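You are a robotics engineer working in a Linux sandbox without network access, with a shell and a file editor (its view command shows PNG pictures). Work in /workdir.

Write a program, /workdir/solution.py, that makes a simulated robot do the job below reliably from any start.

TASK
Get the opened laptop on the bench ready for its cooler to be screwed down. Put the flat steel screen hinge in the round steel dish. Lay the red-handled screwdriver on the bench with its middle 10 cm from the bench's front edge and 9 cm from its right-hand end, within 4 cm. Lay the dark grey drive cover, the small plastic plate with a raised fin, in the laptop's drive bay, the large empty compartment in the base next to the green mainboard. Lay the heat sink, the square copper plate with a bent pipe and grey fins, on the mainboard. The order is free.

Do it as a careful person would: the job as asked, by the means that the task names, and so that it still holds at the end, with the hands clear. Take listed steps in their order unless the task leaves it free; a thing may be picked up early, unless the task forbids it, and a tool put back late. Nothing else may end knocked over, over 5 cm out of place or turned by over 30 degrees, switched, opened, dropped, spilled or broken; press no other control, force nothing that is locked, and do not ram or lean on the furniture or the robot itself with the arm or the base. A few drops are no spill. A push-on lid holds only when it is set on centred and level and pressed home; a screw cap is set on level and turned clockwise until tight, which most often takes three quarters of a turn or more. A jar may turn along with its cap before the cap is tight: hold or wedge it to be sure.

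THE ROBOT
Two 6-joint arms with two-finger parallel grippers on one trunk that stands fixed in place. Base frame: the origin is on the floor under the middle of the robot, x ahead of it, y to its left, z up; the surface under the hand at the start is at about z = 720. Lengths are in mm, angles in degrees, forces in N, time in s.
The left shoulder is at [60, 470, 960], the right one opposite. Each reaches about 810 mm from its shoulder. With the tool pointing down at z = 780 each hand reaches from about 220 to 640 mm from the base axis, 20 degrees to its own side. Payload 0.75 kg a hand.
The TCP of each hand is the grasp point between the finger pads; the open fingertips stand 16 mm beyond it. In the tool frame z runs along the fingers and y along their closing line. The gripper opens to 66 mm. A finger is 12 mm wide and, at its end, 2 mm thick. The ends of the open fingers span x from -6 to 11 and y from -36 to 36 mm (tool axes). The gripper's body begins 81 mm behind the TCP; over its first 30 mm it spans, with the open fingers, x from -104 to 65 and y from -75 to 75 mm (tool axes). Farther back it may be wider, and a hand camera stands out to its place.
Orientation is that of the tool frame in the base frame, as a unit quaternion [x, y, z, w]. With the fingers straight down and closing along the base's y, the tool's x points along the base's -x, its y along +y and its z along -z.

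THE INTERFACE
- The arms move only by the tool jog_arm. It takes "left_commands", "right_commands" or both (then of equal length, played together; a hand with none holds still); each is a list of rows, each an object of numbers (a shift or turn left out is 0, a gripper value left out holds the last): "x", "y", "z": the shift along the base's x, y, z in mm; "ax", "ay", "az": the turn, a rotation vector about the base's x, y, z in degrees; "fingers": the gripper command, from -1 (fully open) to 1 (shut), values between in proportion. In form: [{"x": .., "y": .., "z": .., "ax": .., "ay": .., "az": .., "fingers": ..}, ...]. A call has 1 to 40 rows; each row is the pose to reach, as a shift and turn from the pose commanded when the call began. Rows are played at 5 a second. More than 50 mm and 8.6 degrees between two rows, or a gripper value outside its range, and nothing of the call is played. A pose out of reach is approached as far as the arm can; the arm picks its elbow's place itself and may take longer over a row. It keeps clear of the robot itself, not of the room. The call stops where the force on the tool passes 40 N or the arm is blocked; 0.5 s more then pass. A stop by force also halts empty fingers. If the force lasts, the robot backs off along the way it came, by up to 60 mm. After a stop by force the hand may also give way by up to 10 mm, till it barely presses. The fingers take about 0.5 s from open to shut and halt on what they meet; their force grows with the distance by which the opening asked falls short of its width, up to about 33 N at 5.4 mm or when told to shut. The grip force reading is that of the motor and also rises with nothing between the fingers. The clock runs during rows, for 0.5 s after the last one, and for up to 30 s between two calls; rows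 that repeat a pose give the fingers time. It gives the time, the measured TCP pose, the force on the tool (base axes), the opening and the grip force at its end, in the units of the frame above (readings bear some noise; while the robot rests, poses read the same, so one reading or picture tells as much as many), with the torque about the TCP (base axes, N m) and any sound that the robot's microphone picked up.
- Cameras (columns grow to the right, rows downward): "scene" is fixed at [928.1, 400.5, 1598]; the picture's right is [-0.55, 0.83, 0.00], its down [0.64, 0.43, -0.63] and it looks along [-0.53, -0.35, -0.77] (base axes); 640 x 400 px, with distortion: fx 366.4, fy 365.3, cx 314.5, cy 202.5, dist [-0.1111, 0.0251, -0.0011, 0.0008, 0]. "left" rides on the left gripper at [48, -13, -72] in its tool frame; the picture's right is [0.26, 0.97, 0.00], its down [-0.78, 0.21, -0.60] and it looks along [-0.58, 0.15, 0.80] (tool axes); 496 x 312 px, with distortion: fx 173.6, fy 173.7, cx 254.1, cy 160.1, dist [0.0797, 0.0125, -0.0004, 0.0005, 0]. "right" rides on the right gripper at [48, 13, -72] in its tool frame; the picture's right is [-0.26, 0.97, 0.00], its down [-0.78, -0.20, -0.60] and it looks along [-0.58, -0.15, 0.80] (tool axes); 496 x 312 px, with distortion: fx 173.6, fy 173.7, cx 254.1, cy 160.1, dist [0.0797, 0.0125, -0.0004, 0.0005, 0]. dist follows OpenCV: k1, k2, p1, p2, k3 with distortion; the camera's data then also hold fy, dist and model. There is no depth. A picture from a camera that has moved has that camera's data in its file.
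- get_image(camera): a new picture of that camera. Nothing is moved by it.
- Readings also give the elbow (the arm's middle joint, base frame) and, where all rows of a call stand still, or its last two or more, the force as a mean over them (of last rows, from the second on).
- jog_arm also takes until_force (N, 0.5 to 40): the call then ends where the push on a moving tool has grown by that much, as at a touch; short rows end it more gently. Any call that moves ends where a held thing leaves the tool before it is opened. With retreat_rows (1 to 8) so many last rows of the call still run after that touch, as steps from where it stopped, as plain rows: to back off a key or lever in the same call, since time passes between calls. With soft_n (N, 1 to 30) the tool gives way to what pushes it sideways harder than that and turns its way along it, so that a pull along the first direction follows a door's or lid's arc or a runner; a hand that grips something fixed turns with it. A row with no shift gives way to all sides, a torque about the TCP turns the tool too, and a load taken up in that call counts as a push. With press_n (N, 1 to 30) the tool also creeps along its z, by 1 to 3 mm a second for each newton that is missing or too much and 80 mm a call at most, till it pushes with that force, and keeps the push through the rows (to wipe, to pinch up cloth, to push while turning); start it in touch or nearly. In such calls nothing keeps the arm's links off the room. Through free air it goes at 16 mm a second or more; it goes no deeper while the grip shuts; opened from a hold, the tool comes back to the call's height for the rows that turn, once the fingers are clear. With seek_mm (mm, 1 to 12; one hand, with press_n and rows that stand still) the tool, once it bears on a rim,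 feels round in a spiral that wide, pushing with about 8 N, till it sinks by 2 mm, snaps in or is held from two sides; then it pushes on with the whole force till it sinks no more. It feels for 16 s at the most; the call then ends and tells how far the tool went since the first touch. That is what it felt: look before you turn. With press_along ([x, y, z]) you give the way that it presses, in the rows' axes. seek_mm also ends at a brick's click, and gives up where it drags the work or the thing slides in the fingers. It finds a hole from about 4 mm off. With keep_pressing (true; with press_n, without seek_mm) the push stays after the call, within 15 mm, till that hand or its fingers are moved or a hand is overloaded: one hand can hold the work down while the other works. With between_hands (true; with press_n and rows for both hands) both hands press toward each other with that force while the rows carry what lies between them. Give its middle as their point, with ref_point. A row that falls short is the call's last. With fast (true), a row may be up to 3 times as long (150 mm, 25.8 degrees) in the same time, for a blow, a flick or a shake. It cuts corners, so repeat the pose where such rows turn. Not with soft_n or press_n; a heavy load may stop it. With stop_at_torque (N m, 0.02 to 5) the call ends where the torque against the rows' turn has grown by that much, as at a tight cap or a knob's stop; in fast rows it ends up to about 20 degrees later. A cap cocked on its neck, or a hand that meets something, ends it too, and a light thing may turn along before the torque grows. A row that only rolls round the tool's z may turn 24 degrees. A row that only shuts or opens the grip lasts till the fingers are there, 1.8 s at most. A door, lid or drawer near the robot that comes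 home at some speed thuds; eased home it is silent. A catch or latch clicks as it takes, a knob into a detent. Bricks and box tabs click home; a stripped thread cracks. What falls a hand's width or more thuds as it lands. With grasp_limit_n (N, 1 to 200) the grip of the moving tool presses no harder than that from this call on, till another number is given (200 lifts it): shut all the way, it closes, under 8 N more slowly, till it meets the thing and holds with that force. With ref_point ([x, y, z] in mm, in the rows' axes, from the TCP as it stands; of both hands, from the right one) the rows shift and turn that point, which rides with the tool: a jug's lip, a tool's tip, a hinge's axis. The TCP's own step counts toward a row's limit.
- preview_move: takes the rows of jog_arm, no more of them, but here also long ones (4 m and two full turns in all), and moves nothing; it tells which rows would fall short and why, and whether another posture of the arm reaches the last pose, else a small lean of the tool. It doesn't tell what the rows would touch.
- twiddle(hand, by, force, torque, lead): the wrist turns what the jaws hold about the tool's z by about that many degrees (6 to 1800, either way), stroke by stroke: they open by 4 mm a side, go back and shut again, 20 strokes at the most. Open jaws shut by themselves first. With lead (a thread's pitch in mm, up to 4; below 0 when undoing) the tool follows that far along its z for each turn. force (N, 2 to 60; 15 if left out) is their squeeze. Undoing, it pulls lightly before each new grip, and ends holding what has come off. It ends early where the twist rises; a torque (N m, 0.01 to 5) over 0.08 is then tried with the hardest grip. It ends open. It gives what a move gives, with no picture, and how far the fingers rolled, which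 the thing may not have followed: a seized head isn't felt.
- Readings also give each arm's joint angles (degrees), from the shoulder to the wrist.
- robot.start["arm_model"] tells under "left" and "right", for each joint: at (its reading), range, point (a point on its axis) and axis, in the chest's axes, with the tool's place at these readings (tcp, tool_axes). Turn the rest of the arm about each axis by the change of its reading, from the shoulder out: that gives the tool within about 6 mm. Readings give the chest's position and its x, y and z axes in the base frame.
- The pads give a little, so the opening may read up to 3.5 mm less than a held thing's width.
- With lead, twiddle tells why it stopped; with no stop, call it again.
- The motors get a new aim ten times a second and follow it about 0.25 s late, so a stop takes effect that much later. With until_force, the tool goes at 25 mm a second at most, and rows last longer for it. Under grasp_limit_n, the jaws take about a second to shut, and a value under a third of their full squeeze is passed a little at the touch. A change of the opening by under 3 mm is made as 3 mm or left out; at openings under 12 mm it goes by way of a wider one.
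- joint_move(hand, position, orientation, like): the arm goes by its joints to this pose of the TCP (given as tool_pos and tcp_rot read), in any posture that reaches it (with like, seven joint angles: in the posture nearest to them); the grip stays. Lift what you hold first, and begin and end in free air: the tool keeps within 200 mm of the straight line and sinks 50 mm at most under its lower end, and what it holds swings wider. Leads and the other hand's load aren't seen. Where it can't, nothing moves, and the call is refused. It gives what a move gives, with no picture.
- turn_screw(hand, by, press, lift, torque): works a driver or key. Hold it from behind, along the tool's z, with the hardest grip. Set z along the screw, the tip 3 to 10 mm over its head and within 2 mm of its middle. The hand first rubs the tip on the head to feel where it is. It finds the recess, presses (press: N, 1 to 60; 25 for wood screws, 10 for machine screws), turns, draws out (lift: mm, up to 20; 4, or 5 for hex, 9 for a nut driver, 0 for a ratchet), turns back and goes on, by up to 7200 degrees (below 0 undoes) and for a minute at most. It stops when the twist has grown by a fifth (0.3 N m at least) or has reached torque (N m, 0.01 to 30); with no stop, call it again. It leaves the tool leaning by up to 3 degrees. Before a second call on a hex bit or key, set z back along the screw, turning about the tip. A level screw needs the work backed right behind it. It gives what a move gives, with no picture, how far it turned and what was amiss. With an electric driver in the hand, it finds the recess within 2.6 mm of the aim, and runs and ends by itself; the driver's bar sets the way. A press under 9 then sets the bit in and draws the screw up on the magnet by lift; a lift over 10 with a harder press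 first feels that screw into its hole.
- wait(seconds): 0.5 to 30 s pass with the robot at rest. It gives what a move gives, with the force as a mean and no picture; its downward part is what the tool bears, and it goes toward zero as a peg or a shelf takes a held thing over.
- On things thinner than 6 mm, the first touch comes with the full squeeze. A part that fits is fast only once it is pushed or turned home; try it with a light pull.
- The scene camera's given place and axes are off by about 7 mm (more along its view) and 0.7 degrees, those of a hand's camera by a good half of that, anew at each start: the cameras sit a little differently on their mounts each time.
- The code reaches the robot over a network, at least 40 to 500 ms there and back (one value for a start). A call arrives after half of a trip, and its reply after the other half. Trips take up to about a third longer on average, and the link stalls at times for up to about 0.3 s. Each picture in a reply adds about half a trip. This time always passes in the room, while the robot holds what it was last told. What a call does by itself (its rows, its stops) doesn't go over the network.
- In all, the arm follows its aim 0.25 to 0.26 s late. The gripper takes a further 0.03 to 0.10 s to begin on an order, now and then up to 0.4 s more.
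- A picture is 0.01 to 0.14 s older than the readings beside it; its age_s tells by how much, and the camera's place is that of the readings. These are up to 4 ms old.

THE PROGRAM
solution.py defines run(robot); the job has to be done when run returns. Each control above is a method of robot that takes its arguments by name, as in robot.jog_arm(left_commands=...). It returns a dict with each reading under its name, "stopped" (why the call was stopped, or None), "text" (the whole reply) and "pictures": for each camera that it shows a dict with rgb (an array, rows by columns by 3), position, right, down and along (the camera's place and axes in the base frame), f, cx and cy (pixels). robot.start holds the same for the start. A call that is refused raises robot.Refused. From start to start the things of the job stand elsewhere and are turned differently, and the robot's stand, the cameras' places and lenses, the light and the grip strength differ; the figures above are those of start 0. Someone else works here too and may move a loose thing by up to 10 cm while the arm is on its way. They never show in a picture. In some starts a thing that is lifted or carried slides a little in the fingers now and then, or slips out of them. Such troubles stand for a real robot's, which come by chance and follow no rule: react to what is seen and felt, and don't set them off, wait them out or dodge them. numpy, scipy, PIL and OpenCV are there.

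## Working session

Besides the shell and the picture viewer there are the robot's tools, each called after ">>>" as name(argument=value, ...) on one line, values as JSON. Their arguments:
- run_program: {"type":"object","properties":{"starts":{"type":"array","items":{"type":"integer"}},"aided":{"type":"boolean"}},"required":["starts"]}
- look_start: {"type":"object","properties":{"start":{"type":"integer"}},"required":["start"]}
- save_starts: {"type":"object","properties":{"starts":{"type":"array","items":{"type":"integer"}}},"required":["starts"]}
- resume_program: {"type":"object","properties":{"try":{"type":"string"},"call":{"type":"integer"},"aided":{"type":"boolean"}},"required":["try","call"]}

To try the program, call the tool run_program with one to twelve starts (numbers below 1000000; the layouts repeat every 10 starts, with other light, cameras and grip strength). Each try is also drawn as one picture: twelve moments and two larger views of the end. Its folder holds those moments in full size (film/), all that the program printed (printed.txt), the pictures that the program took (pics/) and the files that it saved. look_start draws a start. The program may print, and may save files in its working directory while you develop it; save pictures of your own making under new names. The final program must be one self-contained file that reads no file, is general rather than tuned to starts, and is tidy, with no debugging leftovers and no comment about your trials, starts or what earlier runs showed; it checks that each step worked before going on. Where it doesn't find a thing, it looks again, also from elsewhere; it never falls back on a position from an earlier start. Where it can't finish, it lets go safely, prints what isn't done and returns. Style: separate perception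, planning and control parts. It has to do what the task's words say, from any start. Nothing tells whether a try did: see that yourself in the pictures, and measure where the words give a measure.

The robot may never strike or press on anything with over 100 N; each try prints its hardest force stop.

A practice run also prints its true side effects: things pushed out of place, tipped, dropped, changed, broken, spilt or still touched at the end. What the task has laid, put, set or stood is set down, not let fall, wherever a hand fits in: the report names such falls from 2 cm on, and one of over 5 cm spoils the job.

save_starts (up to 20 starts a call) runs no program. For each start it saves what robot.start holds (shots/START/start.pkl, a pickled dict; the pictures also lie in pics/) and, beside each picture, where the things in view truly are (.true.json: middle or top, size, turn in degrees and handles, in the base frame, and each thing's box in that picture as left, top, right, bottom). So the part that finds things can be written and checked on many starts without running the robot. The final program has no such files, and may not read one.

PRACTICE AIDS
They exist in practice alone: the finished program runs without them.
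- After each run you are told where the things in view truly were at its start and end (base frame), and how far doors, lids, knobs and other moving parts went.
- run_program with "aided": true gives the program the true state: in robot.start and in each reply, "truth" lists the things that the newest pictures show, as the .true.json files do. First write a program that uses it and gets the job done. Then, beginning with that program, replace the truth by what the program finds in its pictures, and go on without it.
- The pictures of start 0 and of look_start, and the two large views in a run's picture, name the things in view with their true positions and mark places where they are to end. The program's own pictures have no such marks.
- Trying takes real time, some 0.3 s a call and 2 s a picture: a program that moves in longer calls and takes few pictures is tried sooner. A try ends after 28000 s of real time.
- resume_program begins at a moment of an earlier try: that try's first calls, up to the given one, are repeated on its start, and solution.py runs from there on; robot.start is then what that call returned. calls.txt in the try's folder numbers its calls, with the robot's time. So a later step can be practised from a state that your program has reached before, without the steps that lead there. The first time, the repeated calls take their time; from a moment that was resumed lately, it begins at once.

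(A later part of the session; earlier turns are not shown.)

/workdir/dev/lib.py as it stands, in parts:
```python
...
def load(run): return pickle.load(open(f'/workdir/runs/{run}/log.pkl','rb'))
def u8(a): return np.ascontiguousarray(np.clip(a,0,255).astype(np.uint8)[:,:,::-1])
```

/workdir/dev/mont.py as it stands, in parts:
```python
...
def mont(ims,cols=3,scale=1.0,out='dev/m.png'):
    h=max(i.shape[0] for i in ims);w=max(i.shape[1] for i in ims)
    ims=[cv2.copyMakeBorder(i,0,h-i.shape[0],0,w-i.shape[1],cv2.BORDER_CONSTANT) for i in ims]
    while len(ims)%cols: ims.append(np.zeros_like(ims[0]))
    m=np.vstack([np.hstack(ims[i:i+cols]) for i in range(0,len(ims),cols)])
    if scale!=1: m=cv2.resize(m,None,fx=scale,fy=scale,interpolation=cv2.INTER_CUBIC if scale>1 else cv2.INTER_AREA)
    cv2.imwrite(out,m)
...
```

```bash
cd /workdir; cat src/20_shapes.py src/21_things.py src/30_picture.py
```

```text
# ======================================================================================
# Shapes of the things
# ======================================================================================

# The laptop's frame lies on the bench under the middle of its base, x towards the screen.
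BOARD_Z = 15.5
BOARD_OUTLINE = np.array([
    (68, 61), (64.2, -30), (57, -87.5), (47.5, -95), (43.5, -107.5), (47.5, -121.2), (57.5, -128),
    (58.2, -148.2), (25, -149.5), (24.5, -163), (14, -163), (14, -153), (-105, -153), (-105, -163),
    (-121, -163), (-121, -54), (-56.2, -50.8), (-39.5, -31.2), (-38, 29), (30.5, 29.5), (32, 40),
    (41.2, 42), (43, 61)])
SOCKET_OUTLINE = np.array([
    (4.7, -88), (4.7, -140), (-4.7, -140), (-8.8, -134.2), (-26.5, -134.2), (-30.5, -140),
    (-40, -140), (-40, -88), (-30.5, -88), (-26.5, -94.2), (-8.8, -94.2), (-4.7, -88)])
SOCKET_WINDOW = (-17.9, -113.9, 22.2, 24.5)
STEEL_STRIP = (90, 50.6, 42, 161)
# Landmarks: x, y and height above the board, and for the dark patches their size.
DARK_PATCHES = np.array([
    (38.6, -9.7, 0.2, 12, 12), (3.5, 8, 0.3, 14.5, 14), (-23.8, -11.9, 0.5, 6, 20),
    (-25.6, -38.5, 0.3, 6, 6), (-40.7, -58, 0.2, 7, 18), (20.5, -30, 0.2, 6.5, 5),
    (46.7, -66.1, 0, 6, 6), (36.7, -138, -0.5, 7, 7), (50.8, -142.3, -0.7, 5.5, 5.5),
    (-44.4, -132.1, 0, 8, 6), (-77.7, -70, 0.3, 8.5, 9), (-95.4, -139.9, 0, 10, 9),
    (56.4, 32.2, 0.3, 6, 6), (91.2, 121.5, 1.3, 9.5, 10), (104.8, 67.8, 0.6, 3.5, 8.5),
    (73.9, 56.5, 0.7, 2.5, 7.5)])
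COPPER_RINGS = np.array([
    (49.4, 50.2, 0.2), (-50.7, -84, -0.2), (-113.9, -59.9, 0.1), (-111.6, -155.8, -0.6)])
SCREW_BOSSES = np.array([
    (38.2, 163.3, -1.2), (48.4, 105.5, -1.8), (-110.2, 147.2, -0.6), (-110, 82.1, -1.1),
    (-114.2, 24.2, -1.6)])
SOCKET_HOLES = np.array([
    (-0.2, -88, 0.7), (-0.2, -139.9, 0.4), (-35.5, -88, 0.8), (-35.5, -140, 0.4)])


# What sets a part off from its ground: the weights of being redder, darker and brighter.
REDDER, DARKER, GREY, ANY = (1, 0, 0), (0, 1, 0), (1, 1, 0), (1, 1, 1)


def prism(outline, bottom, top):
    return np.vstack([at_height(outline, bottom), at_height(outline, top)])


def rod(start, end, radius, end_radius=None):
    """A round bar that is not upright."""
    side = np.cross(np.subtract(end, start), (0, 0, 1))
    up = np.cross(side, np.subtract(end, start))
    ring = circle(1, 8) @ np.array([side / norm(side), up / norm(up)])
    return np.vstack([start + radius * ring, end + (end_radius or radius) * ring])


# A finger in the tool's frame, with y counted from its pad.
FINGER = np.array([(-2.3, 0, 16), (-2.3, 2.7, 16), (7.3, 0, 16), (7.3, 2.7, 16), (-29.3, 7.5, -58),
                   (-17.3, 34.8, -58), (24.3, 7.5, -58), (22.3, 34.8, -58)])
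KNUCKLE = rod((21.9, 6.6, -51.4), (21.9, 47.8, -51.4), 7)
FINGERTIP = np.array([2.5, 0, 16])
FULL_OPENING = 66.0


def both_fingers(part, opening):
    return [(part + (0, opening / 2, 0)) * (1, side, 1) for side in (-1, 1)]


# ======================================================================================
# Perception: pictures
# ======================================================================================

def camera_frame(data):
    frame = pose(data["position"])
    axes = np.transpose([data["right"], data["down"], data["along"]])
    frame[:3, :3] = Rotation.from_matrix(axes).as_matrix()
    return frame


class Picture:
    """One picture with its camera's place, which the calibration may put right."""

    def __init__(self, data, hand=None, joints=None):
        self.rgb = np.asarray(data["rgb"], np.float32)
        self.focal = np.array([data["f"], data.get("fy", data["f"])])
        self.centre = np.array([data["cx"], data["cy"]])
        self.dist = np.array(data.get("dist", np.zeros(5)), float)
        self.frame = camera_frame(data)
        self.hand, self.joints = hand, joints
        self.clear = np.ones(self.rgb.shape[:2], np.float32)
        red, green, _ = np.moveaxis(self.rgb, -1, 0)
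        self.tints = np.dstack([6 * (red - green) / (red + green + 30),
                                -2.5 * np.log(self.rgb.mean(2) + 15)])

    def lens(self, local):
        """The pixels of points given in the camera's own axes."""
        depth = np.maximum(local[..., 2], 1.0)
        x, y = local[..., 0] / depth, local[..., 1] / depth
        k1, k2, p1, p2, k3 = self.dist
        r2 = np.minimum(x * x + y * y, 3.0)
        gain = 1 + r2 * (k1 + r2 * (k2 + r2 * k3))
        u = x * gain + 2 * p1 * x * y + p2 * (r2 + 2 * x * x)
        v = y * gain + p1 * (r2 + 2 * y * y) + 2 * p2 * x * y
        return np.stack([u, v], -1) * self.focal + self.centre

    def project(self, points):
        return self.lens((points - self.frame[:3, 3]) @ self.frame[:3, :3])

    def hide(self, body, margin=2):
        """Marks what a convex body in the base frame covers as not in view."""
        local = transform(inverse(self.frame), body)
        if local[:, 2].min() < 3:
            return
        corners = local[convex_order(local[:, :2] / local[:, 2:])]
        rim = np.linspace(corners, np.roll(corners, -1, 0), 30, axis=1).reshape(-1, 3)
        pixels = np.clip(self.lens(rim), -3000, 3000).round().astype(np.int32)
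        cv2.fillPoly(self.clear, [pixels], 0)
        cv2.polylines(self.clear, [pixels], True, 0, 2 * margin)

    def read(self, image, pixels):
        """The image's values at these pixels; zero beyond its border."""
        grid = pixels.reshape(-1, pixels.shape[-2], 2).astype(np.float32)
        values = cv2.remap(image, grid, None, cv2.INTER_LINEAR)
        return values.reshape(pixels.shape[:-1] + image.shape[2:])

    def sample(self, points, image=None):
        """The colours at these points in space, and whether they are in view."""
        pixels = self.project(points)
        seen = self.read(self.clear, pixels) > 0.99
        return self.read(self.rgb if image is None else image, pixels), seen

    def sharpness(self, points):
        """Pixels per mm on a level surface at these points."""
        depth = np.maximum((points - self.frame[:3, 3]) @ self.frame[:3, 2], 1.0)
        return self.focal[0] * np.sqrt(np.abs(self.frame[2, 3] - points[..., 2]) / depth ** 3)


def plane_grid(frame, half_x, half_y, step):
    """Points on the frame's xy plane: rows follow its x and columns its y."""
    xs, ys = (np.arange(-int(half / step), int(half / step) + 1) * step for half in (half_x, half_y))
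    return transform(frame, at_height(np.stack(np.meshgrid(xs, ys, indexing="ij"), -1), 0.0))


class Drawing:
    """A square top view that is drawn in mm about its middle."""

    def __init__(self, half, step, channels=()):
        self.step, self.middle = step, int(half / step)
        self.image = np.zeros((2 * self.middle + 1,) * 2 + channels, np.uint8)

    def polygon(self, outline, colour):
        pixels = (np.asarray(outline)[:, 1::-1] / self.step + self.middle) * 16
        cv2.fillPoly(self.image, [pixels.round().astype(np.int32)], colour, shift=4)

    def box(self, x, y, size_x, size_y, colour):
        self.polygon(rectangle(x, y, size_x, size_y), colour)

    def disc(self, x, y, radius, colour):
        self.polygon(circle(radius) + (x, y), colour)


def ramp(values, low, high):
    return np.clip((values - low) / (high - low), 0, 1).astype(np.float32)


def greenness(rgb):
    red, green, blue = np.moveaxis(rgb, -1, 0)
    return ramp((green - red) / (green + 15), 0.1, 0.3) * ramp(blue / (green + 1), 0.3, 0.45)


def peak(scores):
    """The row and column of the highest score, finer than a pixel, or None at the border."""
    row, column = np.unravel_index(np.argmax(scores), scores.shape)
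    if not (0 < row < scores.shape[0] - 1 and 0 < column < scores.shape[1] - 1):
        return None
    lines = scores[row - 1:row + 2, column], scores[row, column - 1:column + 2]
    return np.add((row, column), [(a - c) / (2 * (a - 2 * b + c) - 1e-9) for a, b, c in lines])
```

```bash
cd /workdir; cat src/31_board.py src/32_outline.py src/33_calib.py
```

```text
# ======================================================================================
# Perception: the mainboard as a reference, and the arms' calibration
# ======================================================================================

def draw_board(step):
    green, dark, copper, steel = (60, 150, 95), (50, 50, 55), (225, 175, 130), (220, 225, 230)
    drawing = Drawing(180, step, (3,))
    drawing.image[:] = 30
    drawing.polygon(BOARD_OUTLINE, green)
    drawing.box(*STEEL_STRIP, (150, 150, 140))
    drawing.polygon(SOCKET_OUTLINE, steel)
    drawing.box(*SOCKET_WINDOW, green)
    drawing.box(-113, -155.5, 16, 15, (200, 150, 110))
    for x, y, _, size_x, size_y in DARK_PATCHES:
        drawing.box(x, y, size_x, size_y, dark)
    for spots, outer, inner, rim, core in ((COPPER_RINGS, 4.5, 1.5, copper, dark),
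                                           (SCREW_BOSSES, 4, 1.3, (170, 165, 145), dark),
                                           (SOCKET_HOLES, 4.8, 2.2, steel, green)):
        for x, y, _ in spots:
            drawing.disc(x, y, outer, rim)
            drawing.disc(x, y, inner, core)
    return drawing


class BoardFinder:
    """Finds the mainboard by its green shape and then by its chips, rings and holes."""

    COARSE = 3.0

    def __init__(self):
        drawing = draw_board(0.25)
        self.image = cv2.GaussianBlur(drawing.image.astype(np.float32), (0, 0), 3)
        self.marks = np.vstack([DARK_PATCHES[:, :3], COPPER_RINGS, SCREW_BOSSES, SOCKET_HOLES,
                                [SOCKET_WINDOW[:2] + (0.6,)]]) + (0, 0, BOARD_Z)
        rounds = len(self.marks) - len(DARK_PATCHES) - 1
        sizes = np.r_[DARK_PATCHES[:, 3:].max(1), np.full(rounds, 9), max(SOCKET_WINDOW[2:])]
        self.patches = [self.colours(plane_grid(pose(mark), size / 2 + 3, size / 2 + 3, 1))
                        for mark, size in zip(self.marks, sizes)]

    def colours(self, points):
        """What the bare laptop looks like at these points of its own frame."""
        pixels = (points[..., 1::-1] + 180) * 4
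        return cv2.remap(self.image, pixels.astype(np.float32), None, cv2.INTER_LINEAR)

    def outline_match(self, picture, guess, reach, turns):
        """The laptop's pose at which the board's shape covers the most green, and that share."""
        board = guess @ pose((0, 0, BOARD_Z))
        grid = plane_grid(board, 180 + reach, 180 + reach, self.COARSE)
        colours, seen = picture.sample(grid)
        evidence = (2 * greenness(colours) - 1) * seen
        best = (-np.inf, guess)
        for turn in turns:
            local = plane_grid(pose(turn=(0, 0, -turn)), 180, 180, self.COARSE)
            green = greenness(self.colours(local))
            shape = green - 0.5 * (cv2.dilate(green, np.ones((9, 9))) - green)
            scores = cv2.matchTemplate(evidence.astype(np.float32), shape, cv2.TM_CCORR)
            spot = np.unravel_index(np.argmax(scores), scores.shape)
            shift = (np.array(spot) - (np.array(scores.shape) - 1) / 2) * self.COARSE
            if scores.max() / green.sum() > best[0]:
                best = (scores.max() / green.sum(), guess @ flat_pose(*shift, turn, 0))
        return best[1], best[0]

    def landmarks(self, picture, laptop, reach):
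        """The indices and pixels of the landmarks that show near their expected places."""
        found, pixels = [], []
        for index, (mark, patch) in enumerate(zip(self.marks, self.patches)):
            frame = laptop @ pose(mark)
            half = len(patch) // 2 + reach
            colours, seen = picture.sample(plane_grid(frame, half, half, 1))
            if picture.sharpness(frame[:3, 3]) < 0.4 or not seen[reach:-reach, reach:-reach].all():
                continue
            scores = cv2.matchTemplate(colours, patch, cv2.TM_CCOEFF_NORMED)
            spot = peak(scores)
            if spot is not None and scores.max() > 0.6:
                found.append(index)
                pixels.append(picture.project(transform(frame, [*(spot - reach), 0])))
        return np.array(found, int), np.reshape(pixels, (-1, 2))

    def measure(self, picture, laptop):
        """Points of the laptop's frame and their pixels, or None where too little shows."""
        for coarse in (False, True):
            guess = laptop
            if coarse:
                guess = self.outline_match(picture, laptop, 90, np.arange(-12, 13, 3))[0]
            for reach in (9, 6, 3):
                found, pixels = self.landmarks(picture, guess, reach)
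                if len(found) < 6:
                    break
                guess, misses = self.fit(picture, guess, self.marks[found], pixels)
            else:
                good = misses < 1.2
                if good.sum() >= 7 and good.mean() > 0.7:
                    return self.marks[found[good]], pixels[good]
        return None

    @staticmethod
    def fit(picture, laptop, points, pixels):
        """Where the laptop seems to lie, if the camera's place is taken as it is."""
        def moved(change):
            return picture.frame @ pose(change[:3], change[3:]) @ inverse(picture.frame) @ laptop

        def misses(change):
            return picture.project(transform(moved(change), points)) - pixels

        def residuals(change):
            return np.r_[misses(change).ravel(), change[:3] / 40, change[3:] / 10]

        change = np.zeros(6)
        for scale in (4.0, 0.7):
            change = least_squares(residuals, change, loss="cauchy", f_scale=scale, max_nfev=20).x
        return moved(change), norm(misses(change))


# ======================================================================================
# Perception: things by their outlines
# ======================================================================================

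class Outline:
    """Points on the outline of convex parts as one picture sees them, in the thing's own frame."""

    def __init__(self, parts, picture, place, spacing):
        self.picture = picture
        eye = transform(inverse(place), picture.frame[:3, 3])
        view = self.view_axes(eye, np.vstack([corners for corners, _ in parts]).mean(0))

        def flat(points):
            local = (points - eye) @ view
            return local[:, :2] / local[:, 2:]

        hulls = [corners[convex_order(flat(corners))] for corners, _ in parts]
        rows = []
        for hull, (corners, tint) in zip(hulls, parts):
            points, normals = self.along_edges(hull, eye, spacing)
            free = np.ones(len(points), bool)
            for other in hulls:
                if other is not hull:
                    free &= ~inside(flat(other), flat(points + 0.8 * normals))
            depth = -np.einsum("pck,pk->pc", corners - points[:, None], normals).min(1) / 2
            rows.append(np.c_[points, normals, np.tile(tint, (len(points), 1)), depth][free])
        self.points, self.normals, self.tints, self.depth = np.hsplit(np.vstack(rows), [3, 6, 9])
        self.pixel = norm(eye) / picture.focal[0]

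    @staticmethod
    def view_axes(eye, middle):
        along = (middle - eye) / norm(middle - eye)
        right = np.cross(np.eye(3)[np.argmin(np.abs(along))], along)
        right /= norm(right)
        return np.transpose([right, np.cross(along, right), along])

    @staticmethod
    def along_edges(hull, eye, spacing):
        """Evenly spread points on a closed line, and their outward normals across the view."""
        edges = np.roll(hull, -1, 0) - hull
        normals = np.cross(edges, hull - eye)
        lengths = norm(normals) / norm(hull - eye)
        marks = np.arange(spacing / 2, lengths.sum(), spacing)
        edge = np.searchsorted(np.cumsum(lengths), marks)
        share = 1 - (np.cumsum(lengths)[edge] - marks) / lengths[edge]
        return hull[edge] + share[:, None] * edges[edge], normals[edge] / norm(normals[edge])[:, None]

    def contrast(self, places, gap):
        """For each pose, the sum of the contrasts across the outline and the points in view."""
        gap = max(gap, 1.1 * self.pixel)
        sides = (self.points - np.minimum(gap, self.depth) * self.normals,
                 self.points + gap * self.normals)
        (inner, inner_seen), (outer, outer_seen) = (
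            self.picture.sample(transform(places, side), self.picture.tints) for side in sides)
        steps = (inner - outer)[..., [0, 1, 1]] * (1, 1, -1)
        best = np.where(self.tints > 0, steps * self.tints, -0.5).max(-1)
        seen = inner_seen & outer_seen
        return (np.tanh(best) * seen).sum(-1), seen.sum(-1)


def inside(polygon, points):
    """Which points lie in an anticlockwise convex polygon."""
    edges, offsets = np.roll(polygon, -1, 0) - polygon, points[:, None] - polygon
    return (edges[:, 0] * offsets[..., 1] > edges[:, 1] * offsets[..., 0]).all(1)


@dataclass
class Sighting:
    """A pose, the mean contrast along its outline there, and the share of that which is in view."""
    place: np.ndarray
    quality: float
    share: float


def outline_scores(outlines, places, gap):
    """Scores of poses; what is out of view counts as a weak match, and so draws little."""
    sums, counts = np.sum([outline.contrast(places, gap) for outline in outlines], 0)
    total = sum(len(outline.points) for outline in outlines)
    return (sums + 0.3 * (total - counts)) / total, sums / np.maximum(counts, 1), counts / total


def refine(parts, pictures, place, spread, spacing=2.5, pull=0.002):
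    """The best pose near the given one; spread is the doubt along and about the thing's axes."""
    random = np.random.default_rng(0)
    spread = np.asarray(spread, float)
    mean, shape = np.zeros(6), np.eye(6)
    for gap in spread[:3].max() * 0.62 ** np.arange(8):
        guess = place @ pose(*np.split(mean * spread, 2))
        outlines = [Outline(parts, picture, guess, spacing) for picture in pictures]
        draws = mean + random.normal(size=(140, 6)) @ shape.T * (spread > 0)
        places = place @ pose(*np.hsplit(draws * spread, 2))
        scores = outline_scores(outlines, places, gap)[0] - pull * (draws ** 2).sum(1)
        best = draws[np.argsort(-scores)[:14]]
        shape = np.linalg.cholesky(0.8 * (best - mean).T @ (best - mean) / 14 + 0.15 * shape @ shape.T)
        mean = best.mean(0)
    place = place @ pose(*np.split(mean * spread, 2))
    _, quality, share = outline_scores(outlines, place[None], 1.0)
    return Sighting(place, quality[0], share[0])


# ======================================================================================
# Perception: the arms' calibration
# ======================================================================================

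class Calibration:
    """The joints' offsets, the hand cameras' mounts and the laptop's pose that fit all views."""

    SPREAD = np.array([1.5, 0.8, 0.8, 3, 1.5, 3, 0.2, 0.2, 0.2, 0.3, 0.3, 0.3])
    LAPTOP_SPREAD = np.array([20, 20, 3.0])

    def __init__(self, chains, mounts, laptop):
        self.chains, self.mounts = chains, dict(mounts)
        self.errors = {hand: np.zeros(12) for hand in HANDS}
        self.laptop = laptop
        self.views = []

    def offsets(self, hand):
        return self.errors[hand][:6]

    def mount(self, hand, errors=None):
        errors = self.errors[hand] if errors is None else errors
        return pose(FINGERTIP + errors[6:9], errors[9:]) @ pose(-FINGERTIP) @ self.mounts[hand]

    def tool(self, hand, joints):
        return self.chains[hand].forward(joints + self.offsets(hand))

    def camera(self, hand, joints):
        return self.tool(hand, joints) @ self.mount(hand)

    def see_fingers(self, hand, pictures):
        """Shifts the camera's mount so that the open fingers lie where these pictures show them."""
        ends = np.vstack([FINGER[:4], (FINGER[:4] + FINGER[4:]) / 2])
        parts = [(end, DARKER) for end in both_fingers(ends, FULL_OPENING)]
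        views = [copy.copy(picture) for picture in pictures]
        for view in views:
            view.frame, view.clear = self.mounts[hand], np.ones_like(view.clear)
        for doubt in (5, 2):
            shift = refine(parts, views, np.eye(4), (doubt,) * 3 + (0,) * 3, 1.5).place
            for view in views:
                view.frame = inverse(shift) @ view.frame
        self.mounts[hand] = views[0].frame

    def add_view(self, picture, points, pixels):
        self.views.append((picture, points, pixels))
        self.refit()

    def refit(self):
        first = self.laptop

        def residuals(values):
            laptop = first @ flat_pose(*values[24:], 0)
            parts = [values / np.r_[self.SPREAD, self.SPREAD, self.LAPTOP_SPREAD]]
            for hand, errors in zip(HANDS, values[:24].reshape(2, 12)):
                views = [view for view in self.views if view[0].hand == hand]
                if not views:
                    continue
                mount = self.mount(hand, errors)
                joints = np.array([picture.joints for picture, _, _ in views]) + errors[:6]
                into_camera = inverse(self.chains[hand].forward(joints) @ mount) @ laptop
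                for (picture, points, pixels), frame in zip(views, into_camera):
                    parts.append((picture.lens(transform(frame, points)) - pixels).ravel())
            return np.concatenate(parts)

        start = np.r_[self.errors["left"], self.errors["right"], 0, 0, 0]
        values = least_squares(residuals, start, loss="soft_l1", f_scale=2, max_nfev=25).x
        self.errors = dict(zip(HANDS, values[:24].reshape(2, 12)))
        self.laptop = first @ flat_pose(*values[24:], 0)
```

```bash
cd /workdir; cat src/60_arm.py; cat dev/lib.py dev/proxy.py dev/x2.py dev/build.py; cat dev/t27.py
```

```text
# ======================================================================================
# Control
# ======================================================================================

class Link:
    """The robot's calls, with its newest readings."""

    def __init__(self, robot):
        self.robot, self.readings = robot, robot.start

    def call(self, name, **arguments):
        reply = getattr(self.robot, name)(**arguments)
        if "left_tool_pos" in reply:
            self.readings = reply
        return reply

    def tool(self, hand):
        frame = pose(self.readings[hand + "_tool_pos"])
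        frame[:3, :3] = Rotation.from_quat(self.readings[hand + "_tcp_rot"]).as_matrix()
        return frame


class Arm:
    """Moves one hand to true poses; each joint's command leads by its sag and its friction's play."""

    PLAY = np.array([0.15, 0.45, 0.45, 0.15, 0.24, 0.2])
    PLAY_PER_LEVER = np.array([0, 0.0011, 0, 0, 0, 0])
    SAG_PER_LEVER = 0.0024
    STILL = np.array([0.04, 0.05, 0.06, 0.12, 0.12, 0.3])

    def __init__(self, link, hand, calibration):
        self.link, self.hand, self.calibration = link, hand, calibration
        self.chain = calibration.chains[hand]
        self.lead = np.zeros(6)

    @property
    def readings(self):
        angles = np.array(self.link.readings[self.hand + "_joint angles"])[Chain.MOVING]
        return self.chain.solve(self.link.tool(self.hand), angles)[0][0]

    @property
    def joints(self):
        return self.readings + self.calibration.offsets(self.hand)

    @property
    def tool(self):
        return self.chain.forward(self.joints)

    @property
    def opening(self):
        return self.link.readings[self.hand + "_gripper_width"]

    def sag_and_play(self, joints):
        tools, points, axes = self.chain.links(joints)
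        hand = tools[0, :3, 3] - 100 * tools[0, :3, 2]
        levers = (np.cross(hand - points[0], (0, 0, -1)) * axes[0]).sum(1)
        return self.SAG_PER_LEVER * levers, self.PLAY + self.PLAY_PER_LEVER * np.abs(levers)

    def follow(self, path, opening=None, touching=False):
        """Plays a path of joint angles; returns why it was stopped, if it was."""
        offsets = self.calibration.offsets(self.hand)
        for part in np.array_split(path - offsets, (len(path) - 1) // 24 + 1):
            last, lead = self.readings, self.lead
            commands = [last + lead - self.sag_and_play(last)[0]]
            for joints in part:
                sag, play = self.sag_and_play(joints)
                moving = np.abs(joints - last) > self.STILL
                lead = np.where(moving, play * np.sign(joints - last), np.clip(lead, -play, play))
                last = np.where(moving, joints, last)
                commands.append(last + lead - sag)
            reply = self.link.call("jog_arm", **{self.hand + "_commands": self.rows(commands, opening)})
            self.lead = last + lead - self.readings
            if reply["stopped"]:
                self.lead = np.zeros(6)
                return reply["stopped"]
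            if not touching:
                self.lead = np.clip(self.lead, -play, play)
        return None

    def rows(self, commands, opening):
        tools = self.chain.forward(commands)
        sizes = np.maximum(norm(np.diff(tools[:, :3, 3], axis=0)) / 48,
                           norm(turn_of(tools[1:] @ inverse(tools[:-1]))) / 8.3)
        finer = np.vstack([np.linspace(a, b, int(size) + 2)[1:]
                           for a, b, size in zip(commands, commands[1:], sizes)])
        targets = self.chain.forward(finer)
        changes = np.hstack([targets[:, :3, 3] - tools[0, :3, 3], turn_of(targets @ inverse(tools[0]))])
        rows = [dict(zip(("x", "y", "z", "ax", "ay", "az"), change)) for change in changes.tolist()]
        if opening is not None:
            for row in rows:
                row["fingers"] = self.finger_command(opening)
        return rows

    @staticmethod
    def finger_command(opening):
        return float(np.clip(1 - 2 * opening / FULL_OPENING, -1, 1))

    def move(self, target, step=30.0, **options):
        """Goes along a straight line to a pose that is near, without a change of posture."""
        joints = self.joints
        return self.follow(self.chain.line(joints, self.chain.solve(target, joints)[0][0], step), **options)

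    def miss(self, target):
        """How far the hand is from a pose; a degree counts as a millimetre."""
        tool = self.tool
        return max(norm(tool[:3, 3] - target[:3, 3]), norm(turn_of(tool @ inverse(target))))

    def settle(self, target, tolerance=1.2, tries=3):
        for _ in range(tries):
            if self.miss(target) < tolerance or self.move(target):
                break
        return self.miss(target)

    def set_fingers(self, opening, seconds=0.4, **options):
        rows = [{"fingers": self.finger_command(opening)}] * int(round(5 * seconds))
        self.link.call("jog_arm", **{self.hand + "_commands": rows}, **options)
        return self.opening


import os
os.environ.setdefault('OMP_NUM_THREADS','1'); os.environ.setdefault('OPENBLAS_NUM_THREADS','1')
import pickle,time,json,glob,sys
from build import source
open('/workdir/dev/_sol.py','w').write(source())
from _sol import *
from mont import mont
cv2.setNumThreads(1)
np.set_printoptions(suppress=True,linewidth=200,precision=2)
def load(run): return pickle.load(open(f'/workdir/runs/{run}/log.pkl','rb'))
def u8(a): return np.ascontiguousarray(np.clip(a,0,255).astype(np.uint8)[:,:,::-1])
import pickle, time
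LOG=[]
class Proxy:
    def __init__(s,r):
        s._r=r; s.start=r.start; LOG.append(('start',dict(r.start))); s.tag=''
    def __getattr__(s,name):
        f=getattr(s._r,name)
        if not callable(f) or isinstance(f,type): return f
        def g(**kw):
            rep=f(**kw); d=dict(rep); d['call']=(name,kw); LOG.append((s.tag,d)); return rep
        return g
def save_log(): pickle.dump(LOG,open('log.pkl','wb'))
def run(robot):
    robot=Proxy(robot)
    try: go(robot)
    finally: save_log()
def go(robot):
    link=Link(robot); st=robot.start
    chains={h:Chain(st['arm_model'][h],st['chest position']) for h in HANDS}
    mounts={h:inverse(link.tool(h))@camera_frame(st['pictures'][h]) for h in HANDS}
    B=BoardFinder()
    lap,sc=B.outline_match(Picture(st['pictures']['scene']),flat_pose(450,100,0),200,np.arange(-20,21,2))
    cal=Calibration(chains,mounts,lap)
    arms={h:Arm(link,h,cal) for h in HANDS}
    errs=[]
    def snap(h,tag):
        robot.tag=tag
        a=arms[h]; d=link.call('get_image',camera=h)['pictures'][h]
        q=a.chain.solve(camera_frame(d)@inverse(mounts[h]),a.readings)[0][0]
        p=Picture(d,h,q); p.frame=cal.camera(h,q)
        LOG[-1][1].update(q=q,opening=a.opening,frame=p.frame,tools={k:arms[k].tool for k in HANDS},joints={k:arms[k].joints for k in HANDS})
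        return p
    def mv(h,t,n=2):
        a=arms[h]; s=a.follow(a.chain.line(a.joints,a.chain.posture(t)[0][0],35)); e=[a.miss(t)]
        if s: print('stop',s)
        for k in range(n):
            if e[-1]>0.8: a.move(t); e.append(a.miss(t))
        errs.append(e)
    for h,sg in (('left',1),('right',-1)):
        o='right' if h=='left' else 'left'
        mv(o,tool_down((380,-sg*400,950)),0); ps=[]
        for (x,y,z,yaw,lean) in [(-60,-20,170,0,0),(-50,0,120,-50,0),(-70,-40,100,50,8),(-60,30,150,20,-8),(-80,-60,90,-20,0),(-40,-10,110,-80*sg,5)]:
            if h=='right': y=-90-y*0.7
            else: y+=20
            t=cal.laptop@tool_down((x,y,z),yaw,lean)
            mv(h,t); p=snap(h,'cal'); ps.append(p)
            if len(ps)<4: cal.see_fingers(h,ps)
            p.frame=cal.camera(h,p.joints); r=B.measure(p,cal.laptop)
            if r is None: print('no board'); continue
            cal.add_view(p,*r)
        print(cal.errors[h].round(1),cal.laptop[:2,3].round(1),round(yaw_of(cal.laptop),2))
    for k in range(3): print('move err',k,np.percentile([e[min(k,len(e)-1)] for e in errs],[50,90,100]).round(1))
    print([list(np.round(e,1)) for e in errs])
    mv('right',tool_down((400,-120,900),0),1)
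    mv('left',tool_down((380,330,960),-90,30),1)
    for lean,z in ((50,1100),(62,1030)):
        mv('left',tool_down((400,130,z),-90,lean),1)
        for yaw in (-115,-90,-45,0,45,90,135,180):
            mv('right',tool_down((400,-120,880),yaw if lean==50 else 68-yaw),0); snap('left','grip')
    LOG[0][1]['cal']=(cal.errors,cal.laptop,cal.mounts)
import glob,sys
def source(extra=(),upto='99'):
    return ''.join(open(f).read() for f in sorted(glob.glob('/workdir/src/*.py')) if f.split('/')[-1][:2]<=upto)+''.join(open(f).read() for f in extra)
if __name__=='__main__':
    open('/workdir/solution.py','w').write(source(sys.argv[1:]).rstrip()+'\n')
from lib import *
P,lap=pickle.load(open('P007.pkl','rb')); L=load('007_start2')
def truth(i,n):
    return [t for t in L[i][1]['truth'] if t['name']==n][0]
def ortho(V,F,z,hx,hy,k=5,pw=4):
    g=plane_grid(F@pose((0,0,z)),hx,hy,1/k).transpose(1,0,2)[::-1]
    S=[];W=[]
    for p in V:
        c,s=p.sample(g); W.append(s*p.sharpness(g)**pw+1e-9); S.append(c)
    W=np.array(W)[...,None]; im=u8((np.array(S)*W).sum(0)/W.sum(0))
    for x in range(-hx//10*10,hx,10): c=int((x+hx)*k); cv2.line(im,(c,0),(c,8),(0,0,255)); cv2.putText(im,str(x),(c-12,20),0,0.35,(0,0,255))
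    for y in range(-hy//10*10,hy,10): r=int((hy-y)*k); cv2.line(im,(0,r),(8,r),(0,0,255)); cv2.putText(im,str(y),(8,r+4),0,0.35,(0,0,255))
    cv2.putText(im,f'z={z}',(40,im.shape[0]-8),0,0.6,(255,0,0),2); return im
if __name__=='__main__':
    t=truth(97,'grey drive cover'); print(t); F=flat_pose(*t['centre'][:2],t['yaw'])
    V=[p for p in P.values() if p.tag=='grey drive cover']
    ims=[ortho(V,F,z,70,50) for z in (2,26)]
    t=truth(69,'copper heat sink'); print(t); F=flat_pose(*t['centre'][:2],t['yaw'])
    V=[p for p in P.values() if p.tag in('copper heat sink','grey drive cover','look') and p.hand=='left']
    ims+=[ortho(V,F,z,78,70) for z in (4,11)]
    mont(ims,2,1,'m.png')
    t=truth(264,'red screwdriver'); print(t); F=flat_pose(*t['centre'][:2],t['yaw'])
    V=[p for i,p in P.items() if p.tag=='red screwdriver']
    ims=[ortho(V,F,z,85,25,6) for z in (5,9)]
    mont(ims,1,1,'m0.png')
    ims=[]
    for i in (264,268,280,284,304,308):
        p=P[i]; u=p.project(F[:3,3]).astype(int); ims.append(cv2.copyMakeBorder(u8(p.rgb),150,150,150,150,cv2.BORDER_CONSTANT)[u[1]+60:u[1]+240,u[0]+10:u[0]+290])
    mont(ims,3,1.8,'m1.png')
```

View /workdir/start0/pics/000_scene.png

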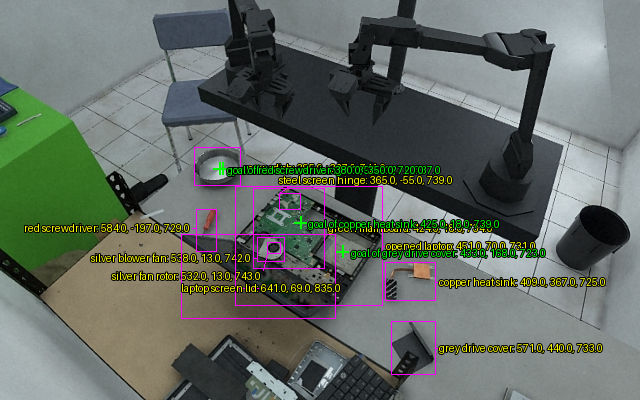

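```bash
cd /workdir; ls runs runs/007_start2 shots/0 shots/0/pics; cat shots/0/pics/000_scene.true.json | head -c 3000; cat dev/mont.py; cd dev; python3 -c "
from lib import *
P,lap=pickle.load(open('P007.pkl','rb'))
print([(i,p.hand[0],p.tag[:8],p.frame[:3,3].round().astype(int).tolist()) for i,p in P.items()])
"
```

```text
runs:
002_start1
003_start0
004_start0
005_start0
005_start18
005_start2
005_start9
006_start0
006_start3
007_start2
008_start0

runs/007_start2:
calls.txt
film
film.png
log.pkl
pics
printed.txt
solution.py

shots/0:
pics
start.pkl

shots/0/pics:
000_left.json
000_left.png
000_left.true.json
000_right.json
000_right.png
000_right.true.json
000_scene.json
000_scene.png
000_scene.true.json
{"time_s": 0.0, "things": [{"name": "steel screen hinge", "centre": [365.0, -55.0, 739.0], "size": [45.0, 66.0, 7.0], "yaw": -90.0, "tilt": 0, "foot_top_z": [736.0, 742.0], "box": [279, 193, 300, 209]}, {"name": "screw dish", "centre": [385.0, -327.0, 741.0], "size": [150.0, 146.0, 42.0], "yaw": 144.0, "tilt": 0, "foot_top_z": [720.0, 762.0], "box": [194, 147, 240, 185]}, {"name": "red screwdriver", "centre": [584.0, -197.0, 729.0], "size": [145.0, 17.0, 19.0], "yaw": -157.0, "tilt": 1, "foot_top_z": [719.0, 739.0], "box": [196, 209, 216, 251]}, {"name": "repair bench", "top": [638.0, 383.0, 720.0], "size": [1643.0, 725.0], "yaw": -90.0}, {"name": "grey drive cover", "centre": [571.0, 440.0, 733.0], "size": [100.0, 66.0, 26.0], "yaw": -121.0, "tilt": 0, "foot_top_z": [720.0, 746.0], "box": [391, 321, 435, 374]}, {"name": "laptop drive bay", "top": [433.0, 168.0, 723.0], "size": [116.0, 96.0], "yaw": -90.0}, {"name": "copper heat sink", "centre": [409.0, 367.0, 725.0], "size": [130.0, 115.0, 12.0], "yaw": -66.0, "tilt": 0, "foot_top_z": [719.0, 731.0], "box": [385,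 262, 435, 300]}, {"name": "green mainboard", "centre": [424.0, 18.0, 734.0], "size": [226.0, 186.0, 12.0], "yaw": -90.0, "tilt": 0, "foot_top_z": [728.0, 740.0], "box": [253, 188, 324, 268]}, {"name": "silver fan rotor", "centre": [532.0, 13.0, 743.0], "moves": "turns", "axis": [0.0, 0.0, 1.0], "pivot": [532.0, 13.0, 738.0], "now": 0.0, "shut_open": [0.0, 360.0], "box": [267, 242, 280, 253]}, {"name": "silver blower fan", "centre": [538.0, 13.0, 742.0], "size": [62.0, 62.0, 9.0], "yaw": -76.0, "tilt": 0, "foot_top_z": [738.0, 747.0], "box": [257, 237, 284, 261]}, {"name": "opened laptop", "centre": [451.0, 70.0, 731.0], "size": [340.0, 251.0, 23.0], "yaw": -90.0, "tilt": 0, "foot_top_z": [720.0, 743.0], "box": [235, 186, 382, 305]}, {"name": "laptop screen lid", "centre": [641.0, 69.0, 835.0], "handles": [[700.0, 70.0, 924.0]], "moves": "turns", "axis": [0.0, 1.0, 0.0], "pivot": [576.0, 70.0, 741.0], "now": 124.0, "shut_open": [0.0, 124.0], "box": [181, 234, 335, 318]}]}import sys,pickle,cv2,numpy as np
def mont(ims,cols=3,scale=1.0,out='dev/m.png'):
    h=max(i.shape[0] for i in ims);w=max(i.shape[1] for i in ims)
    ims=[cv2.copyMakeBorder(i,0,h-i.shape[0],0,w-i.shape[1],cv2.BORDER_CONSTANT) for i in ims]
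    while len(ims)%cols: ims.append(np.zeros_like(ims[0]))
    m=np.vstack([np.hstack(ims[i:i+cols]) for i in range(0,len(ims),cols)])
    if scale!=1: m=cv2.resize(m,None,fx=scale,fy=scale,interpolation=cv2.INTER_CUBIC if scale>1 else cv2.INTER_AREA)
    cv2.imwrite(out,m)
if __name__=='__main__':
    L=pickle.load(open(sys.argv[1]+'/log.pkl','rb'))
    idx=[int(a) for a in sys.argv[2].split(',')]
    ims=[]
    for i in idx:
        for c,p in L[i][1]['pictures'].items():
            im=np.ascontiguousarray(p['rgb'][:,:,::-1]); cv2.putText(im,f'{i} {L[i][0]}',(3,im.shape[0]-5),0,0.5,(0,255,255),1); ims.append(im)
    mont(ims,int(sys.argv[3]),float(sys.argv[4]))
[(5, 'l', 'cal', [300, 44, 977]), (9, 'l', 'cal', [306, 110, 912]), (13, 'l', 'cal', [300, 5, 882]), (17, 'l', 'cal', [310, 100, 948]), (20, 'l', 'cal', [274, 33, 880]), (24, 'l', 'cal', [359, 31, 897]), (29, 'l', 'cal', [338, 122, 897]), (32, 'l', 'look', [279, 468, 958]), (36, 'l', 'copper h', [324, 526, 836]), (40, 'l', 'copper h', [346, 592, 836]), (44, 'l', 'copper h', [298, 519, 837]), (48, 'l', 'copper h', [271, 584, 834]), (52, 'l', 'copper h', [282, 499, 837]), (56, 'l', 'copper h', [223, 538, 835]), (61, 'l', 'copper h', [280, 474, 837]), (65, 'l', 'copper h', [212, 474, 835]), (69, 'l', 'copper h', [294, 454, 836]), (72, 'l', 'copper h', [238, 413, 835]), (76, 'l', 'copper h', [317, 445, 836]), (80, 'l', 'copper h', [295, 378, 836]), (84, 'l', 'copper h', [345, 452, 838]), (88, 'l', 'copper h', [368, 387, 837]), (93, 'l', 'look', [437, 373, 944]), (97, 'l', 'grey dri', [480, 425, 851]), (101, 'l', 'grey dri', [503, 490, 852]), (105, 'l', 'grey dri', [454, 417, 853]), (109, 'l', 'grey dri', [427, 482, 850]), (113, 'l', 'grey dri', [438, 397, 852]), (117, 'l', 'grey dri', [382, 436, 851]), (121, 'l', 'grey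 dri', [439, 373, 852]), (125, 'l', 'grey dri', [369, 372, 851]), (128, 'l', 'grey dri', [452, 352, 853]), (132, 'l', 'grey dri', [395, 311, 852]), (136, 'l', 'grey dri', [475, 342, 852]), (140, 'l', 'grey dri', [452, 277, 853]), (144, 'l', 'grey dri', [502, 350, 853]), (147, 'l', 'grey dri', [526, 285, 852]), (155, 'l', 'fingers', [381, 624, 959]), (157, 'l', 'fingers', [423, 629, 958]), (160, 'l', 'fingers', [383, 625, 957]), (162, 'l', 'fingers', [422, 627, 958]), (165, 'l', 'fingers', [380, 624, 959]), (167, 'l', 'fingers', [423, 627, 958]), (170, 'l', 'fingers', [381, 624, 958]), (172, 'l', 'fingers', [422, 628, 958]), (178, 'r', 'cal', [278, 3, 971]), (182, 'r', 'cal', [324, 25, 910]), (186, 'r', 'cal', [280, -27, 883]), (190, 'r', 'cal', [297, -43, 943]), (194, 'r', 'cal', [276, 51, 878]), (198, 'r', 'cal', [335, -65, 895]), (203, 'r', 'cal', [361, 41, 894]), (206, 'r', 'look', [273, -43, 957]), (210, 'r', 'steel sc', [345, -16, 848]), (214, 'r', 'steel sc', [315, -4, 852]), (216, 'r', 'steel sc', [288, 60, 844]), (220, 'r', 'steel sc', [287, -16, 852]), (224, 'r', 'steel sc', [226, 21, 842]), (228, 'r', 'steel sc', [270, -42, 851]), (232, 'r', 'steel sc', [198, -43, 845]), (236, 'r', 'steel sc', [271, -74, 848]), (239, 'r', 'steel sc', [211, -113, 844]), (243, 'r', 'steel sc', [287, -98, 846]), (247, 'r', 'steel sc', [264, -162, 845]), (251, 'r', 'steel sc', [320, -105, 849]), (255, 'r', 'steel sc', [344, -173, 845]), (260, 'r', 'look', [474, -179, 944]), (264, 'r', 'red scre', [614, -156, 844]), (268, 'r', 'red scre', [583, -147, 850]), (272, 'r', 'red scre', [557, -157, 855]), (276, 'r', 'red scre', [497, -117, 843]), (280, 'r', 'red scre', [538, -184, 843]), (284, 'r', 'red scre', [467, -183, 842]), (288, 'r', 'red scre', [539, -214, 843]), (292, 'r', 'red scre',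 [482, -252, 845]), (296, 'r', 'red scre', [556, -232, 852]), (300, 'r', 'red scre', [531, -303, 840]), (304, 'r', 'red scre', [593, -244, 854]), (308, 'r', 'red scre', [616, -311, 850]), (312, 'r', 'look', [242, -250, 950]), (316, 'r', 'screw di', [324, -213, 923]), (319, 'r', 'screw di', [283, -204, 922]), (323, 'r', 'screw di', [252, -220, 922]), (327, 'r', 'screw di', [232, -251, 921]), (329, 'r', 'screw di', [237, -285, 922]), (333, 'r', 'screw di', [259, -312, 922]), (337, 'r', 'screw di', [297, -322, 922]), (344, 'r', 'fingers', [378, -331, 962]), (346, 'r', 'fingers', [422, -287, 960]), (349, 'r', 'fingers', [379, -331, 962]), (351, 'r', 'fingers', [420, -289, 962]), (354, 'r', 'fingers', [378, -332, 963]), (356, 'r', 'fingers', [420, -288, 962]), (359, 'r', 'fingers', [379, -331, 962]), (361, 'r', 'fingers', [420, -289, 962])]
```

```bash
cd /workdir/dev; python3 -c "
from lib import *
P,lap=pickle.load(open('P007.pkl','rb'))
ims=[]
for i in (32,36,93,97,206,214,260,268,312):
    p=P[i]; im=u8(p.rgb*(0.5+0.5*p.clear[...,None])); cv2.putText(im,str(i),(3,300),0,0.6,(0,255,255),2); ims.append(im)
mont(ims,3,1,'m.png')
"
```

```text
(no output)
```

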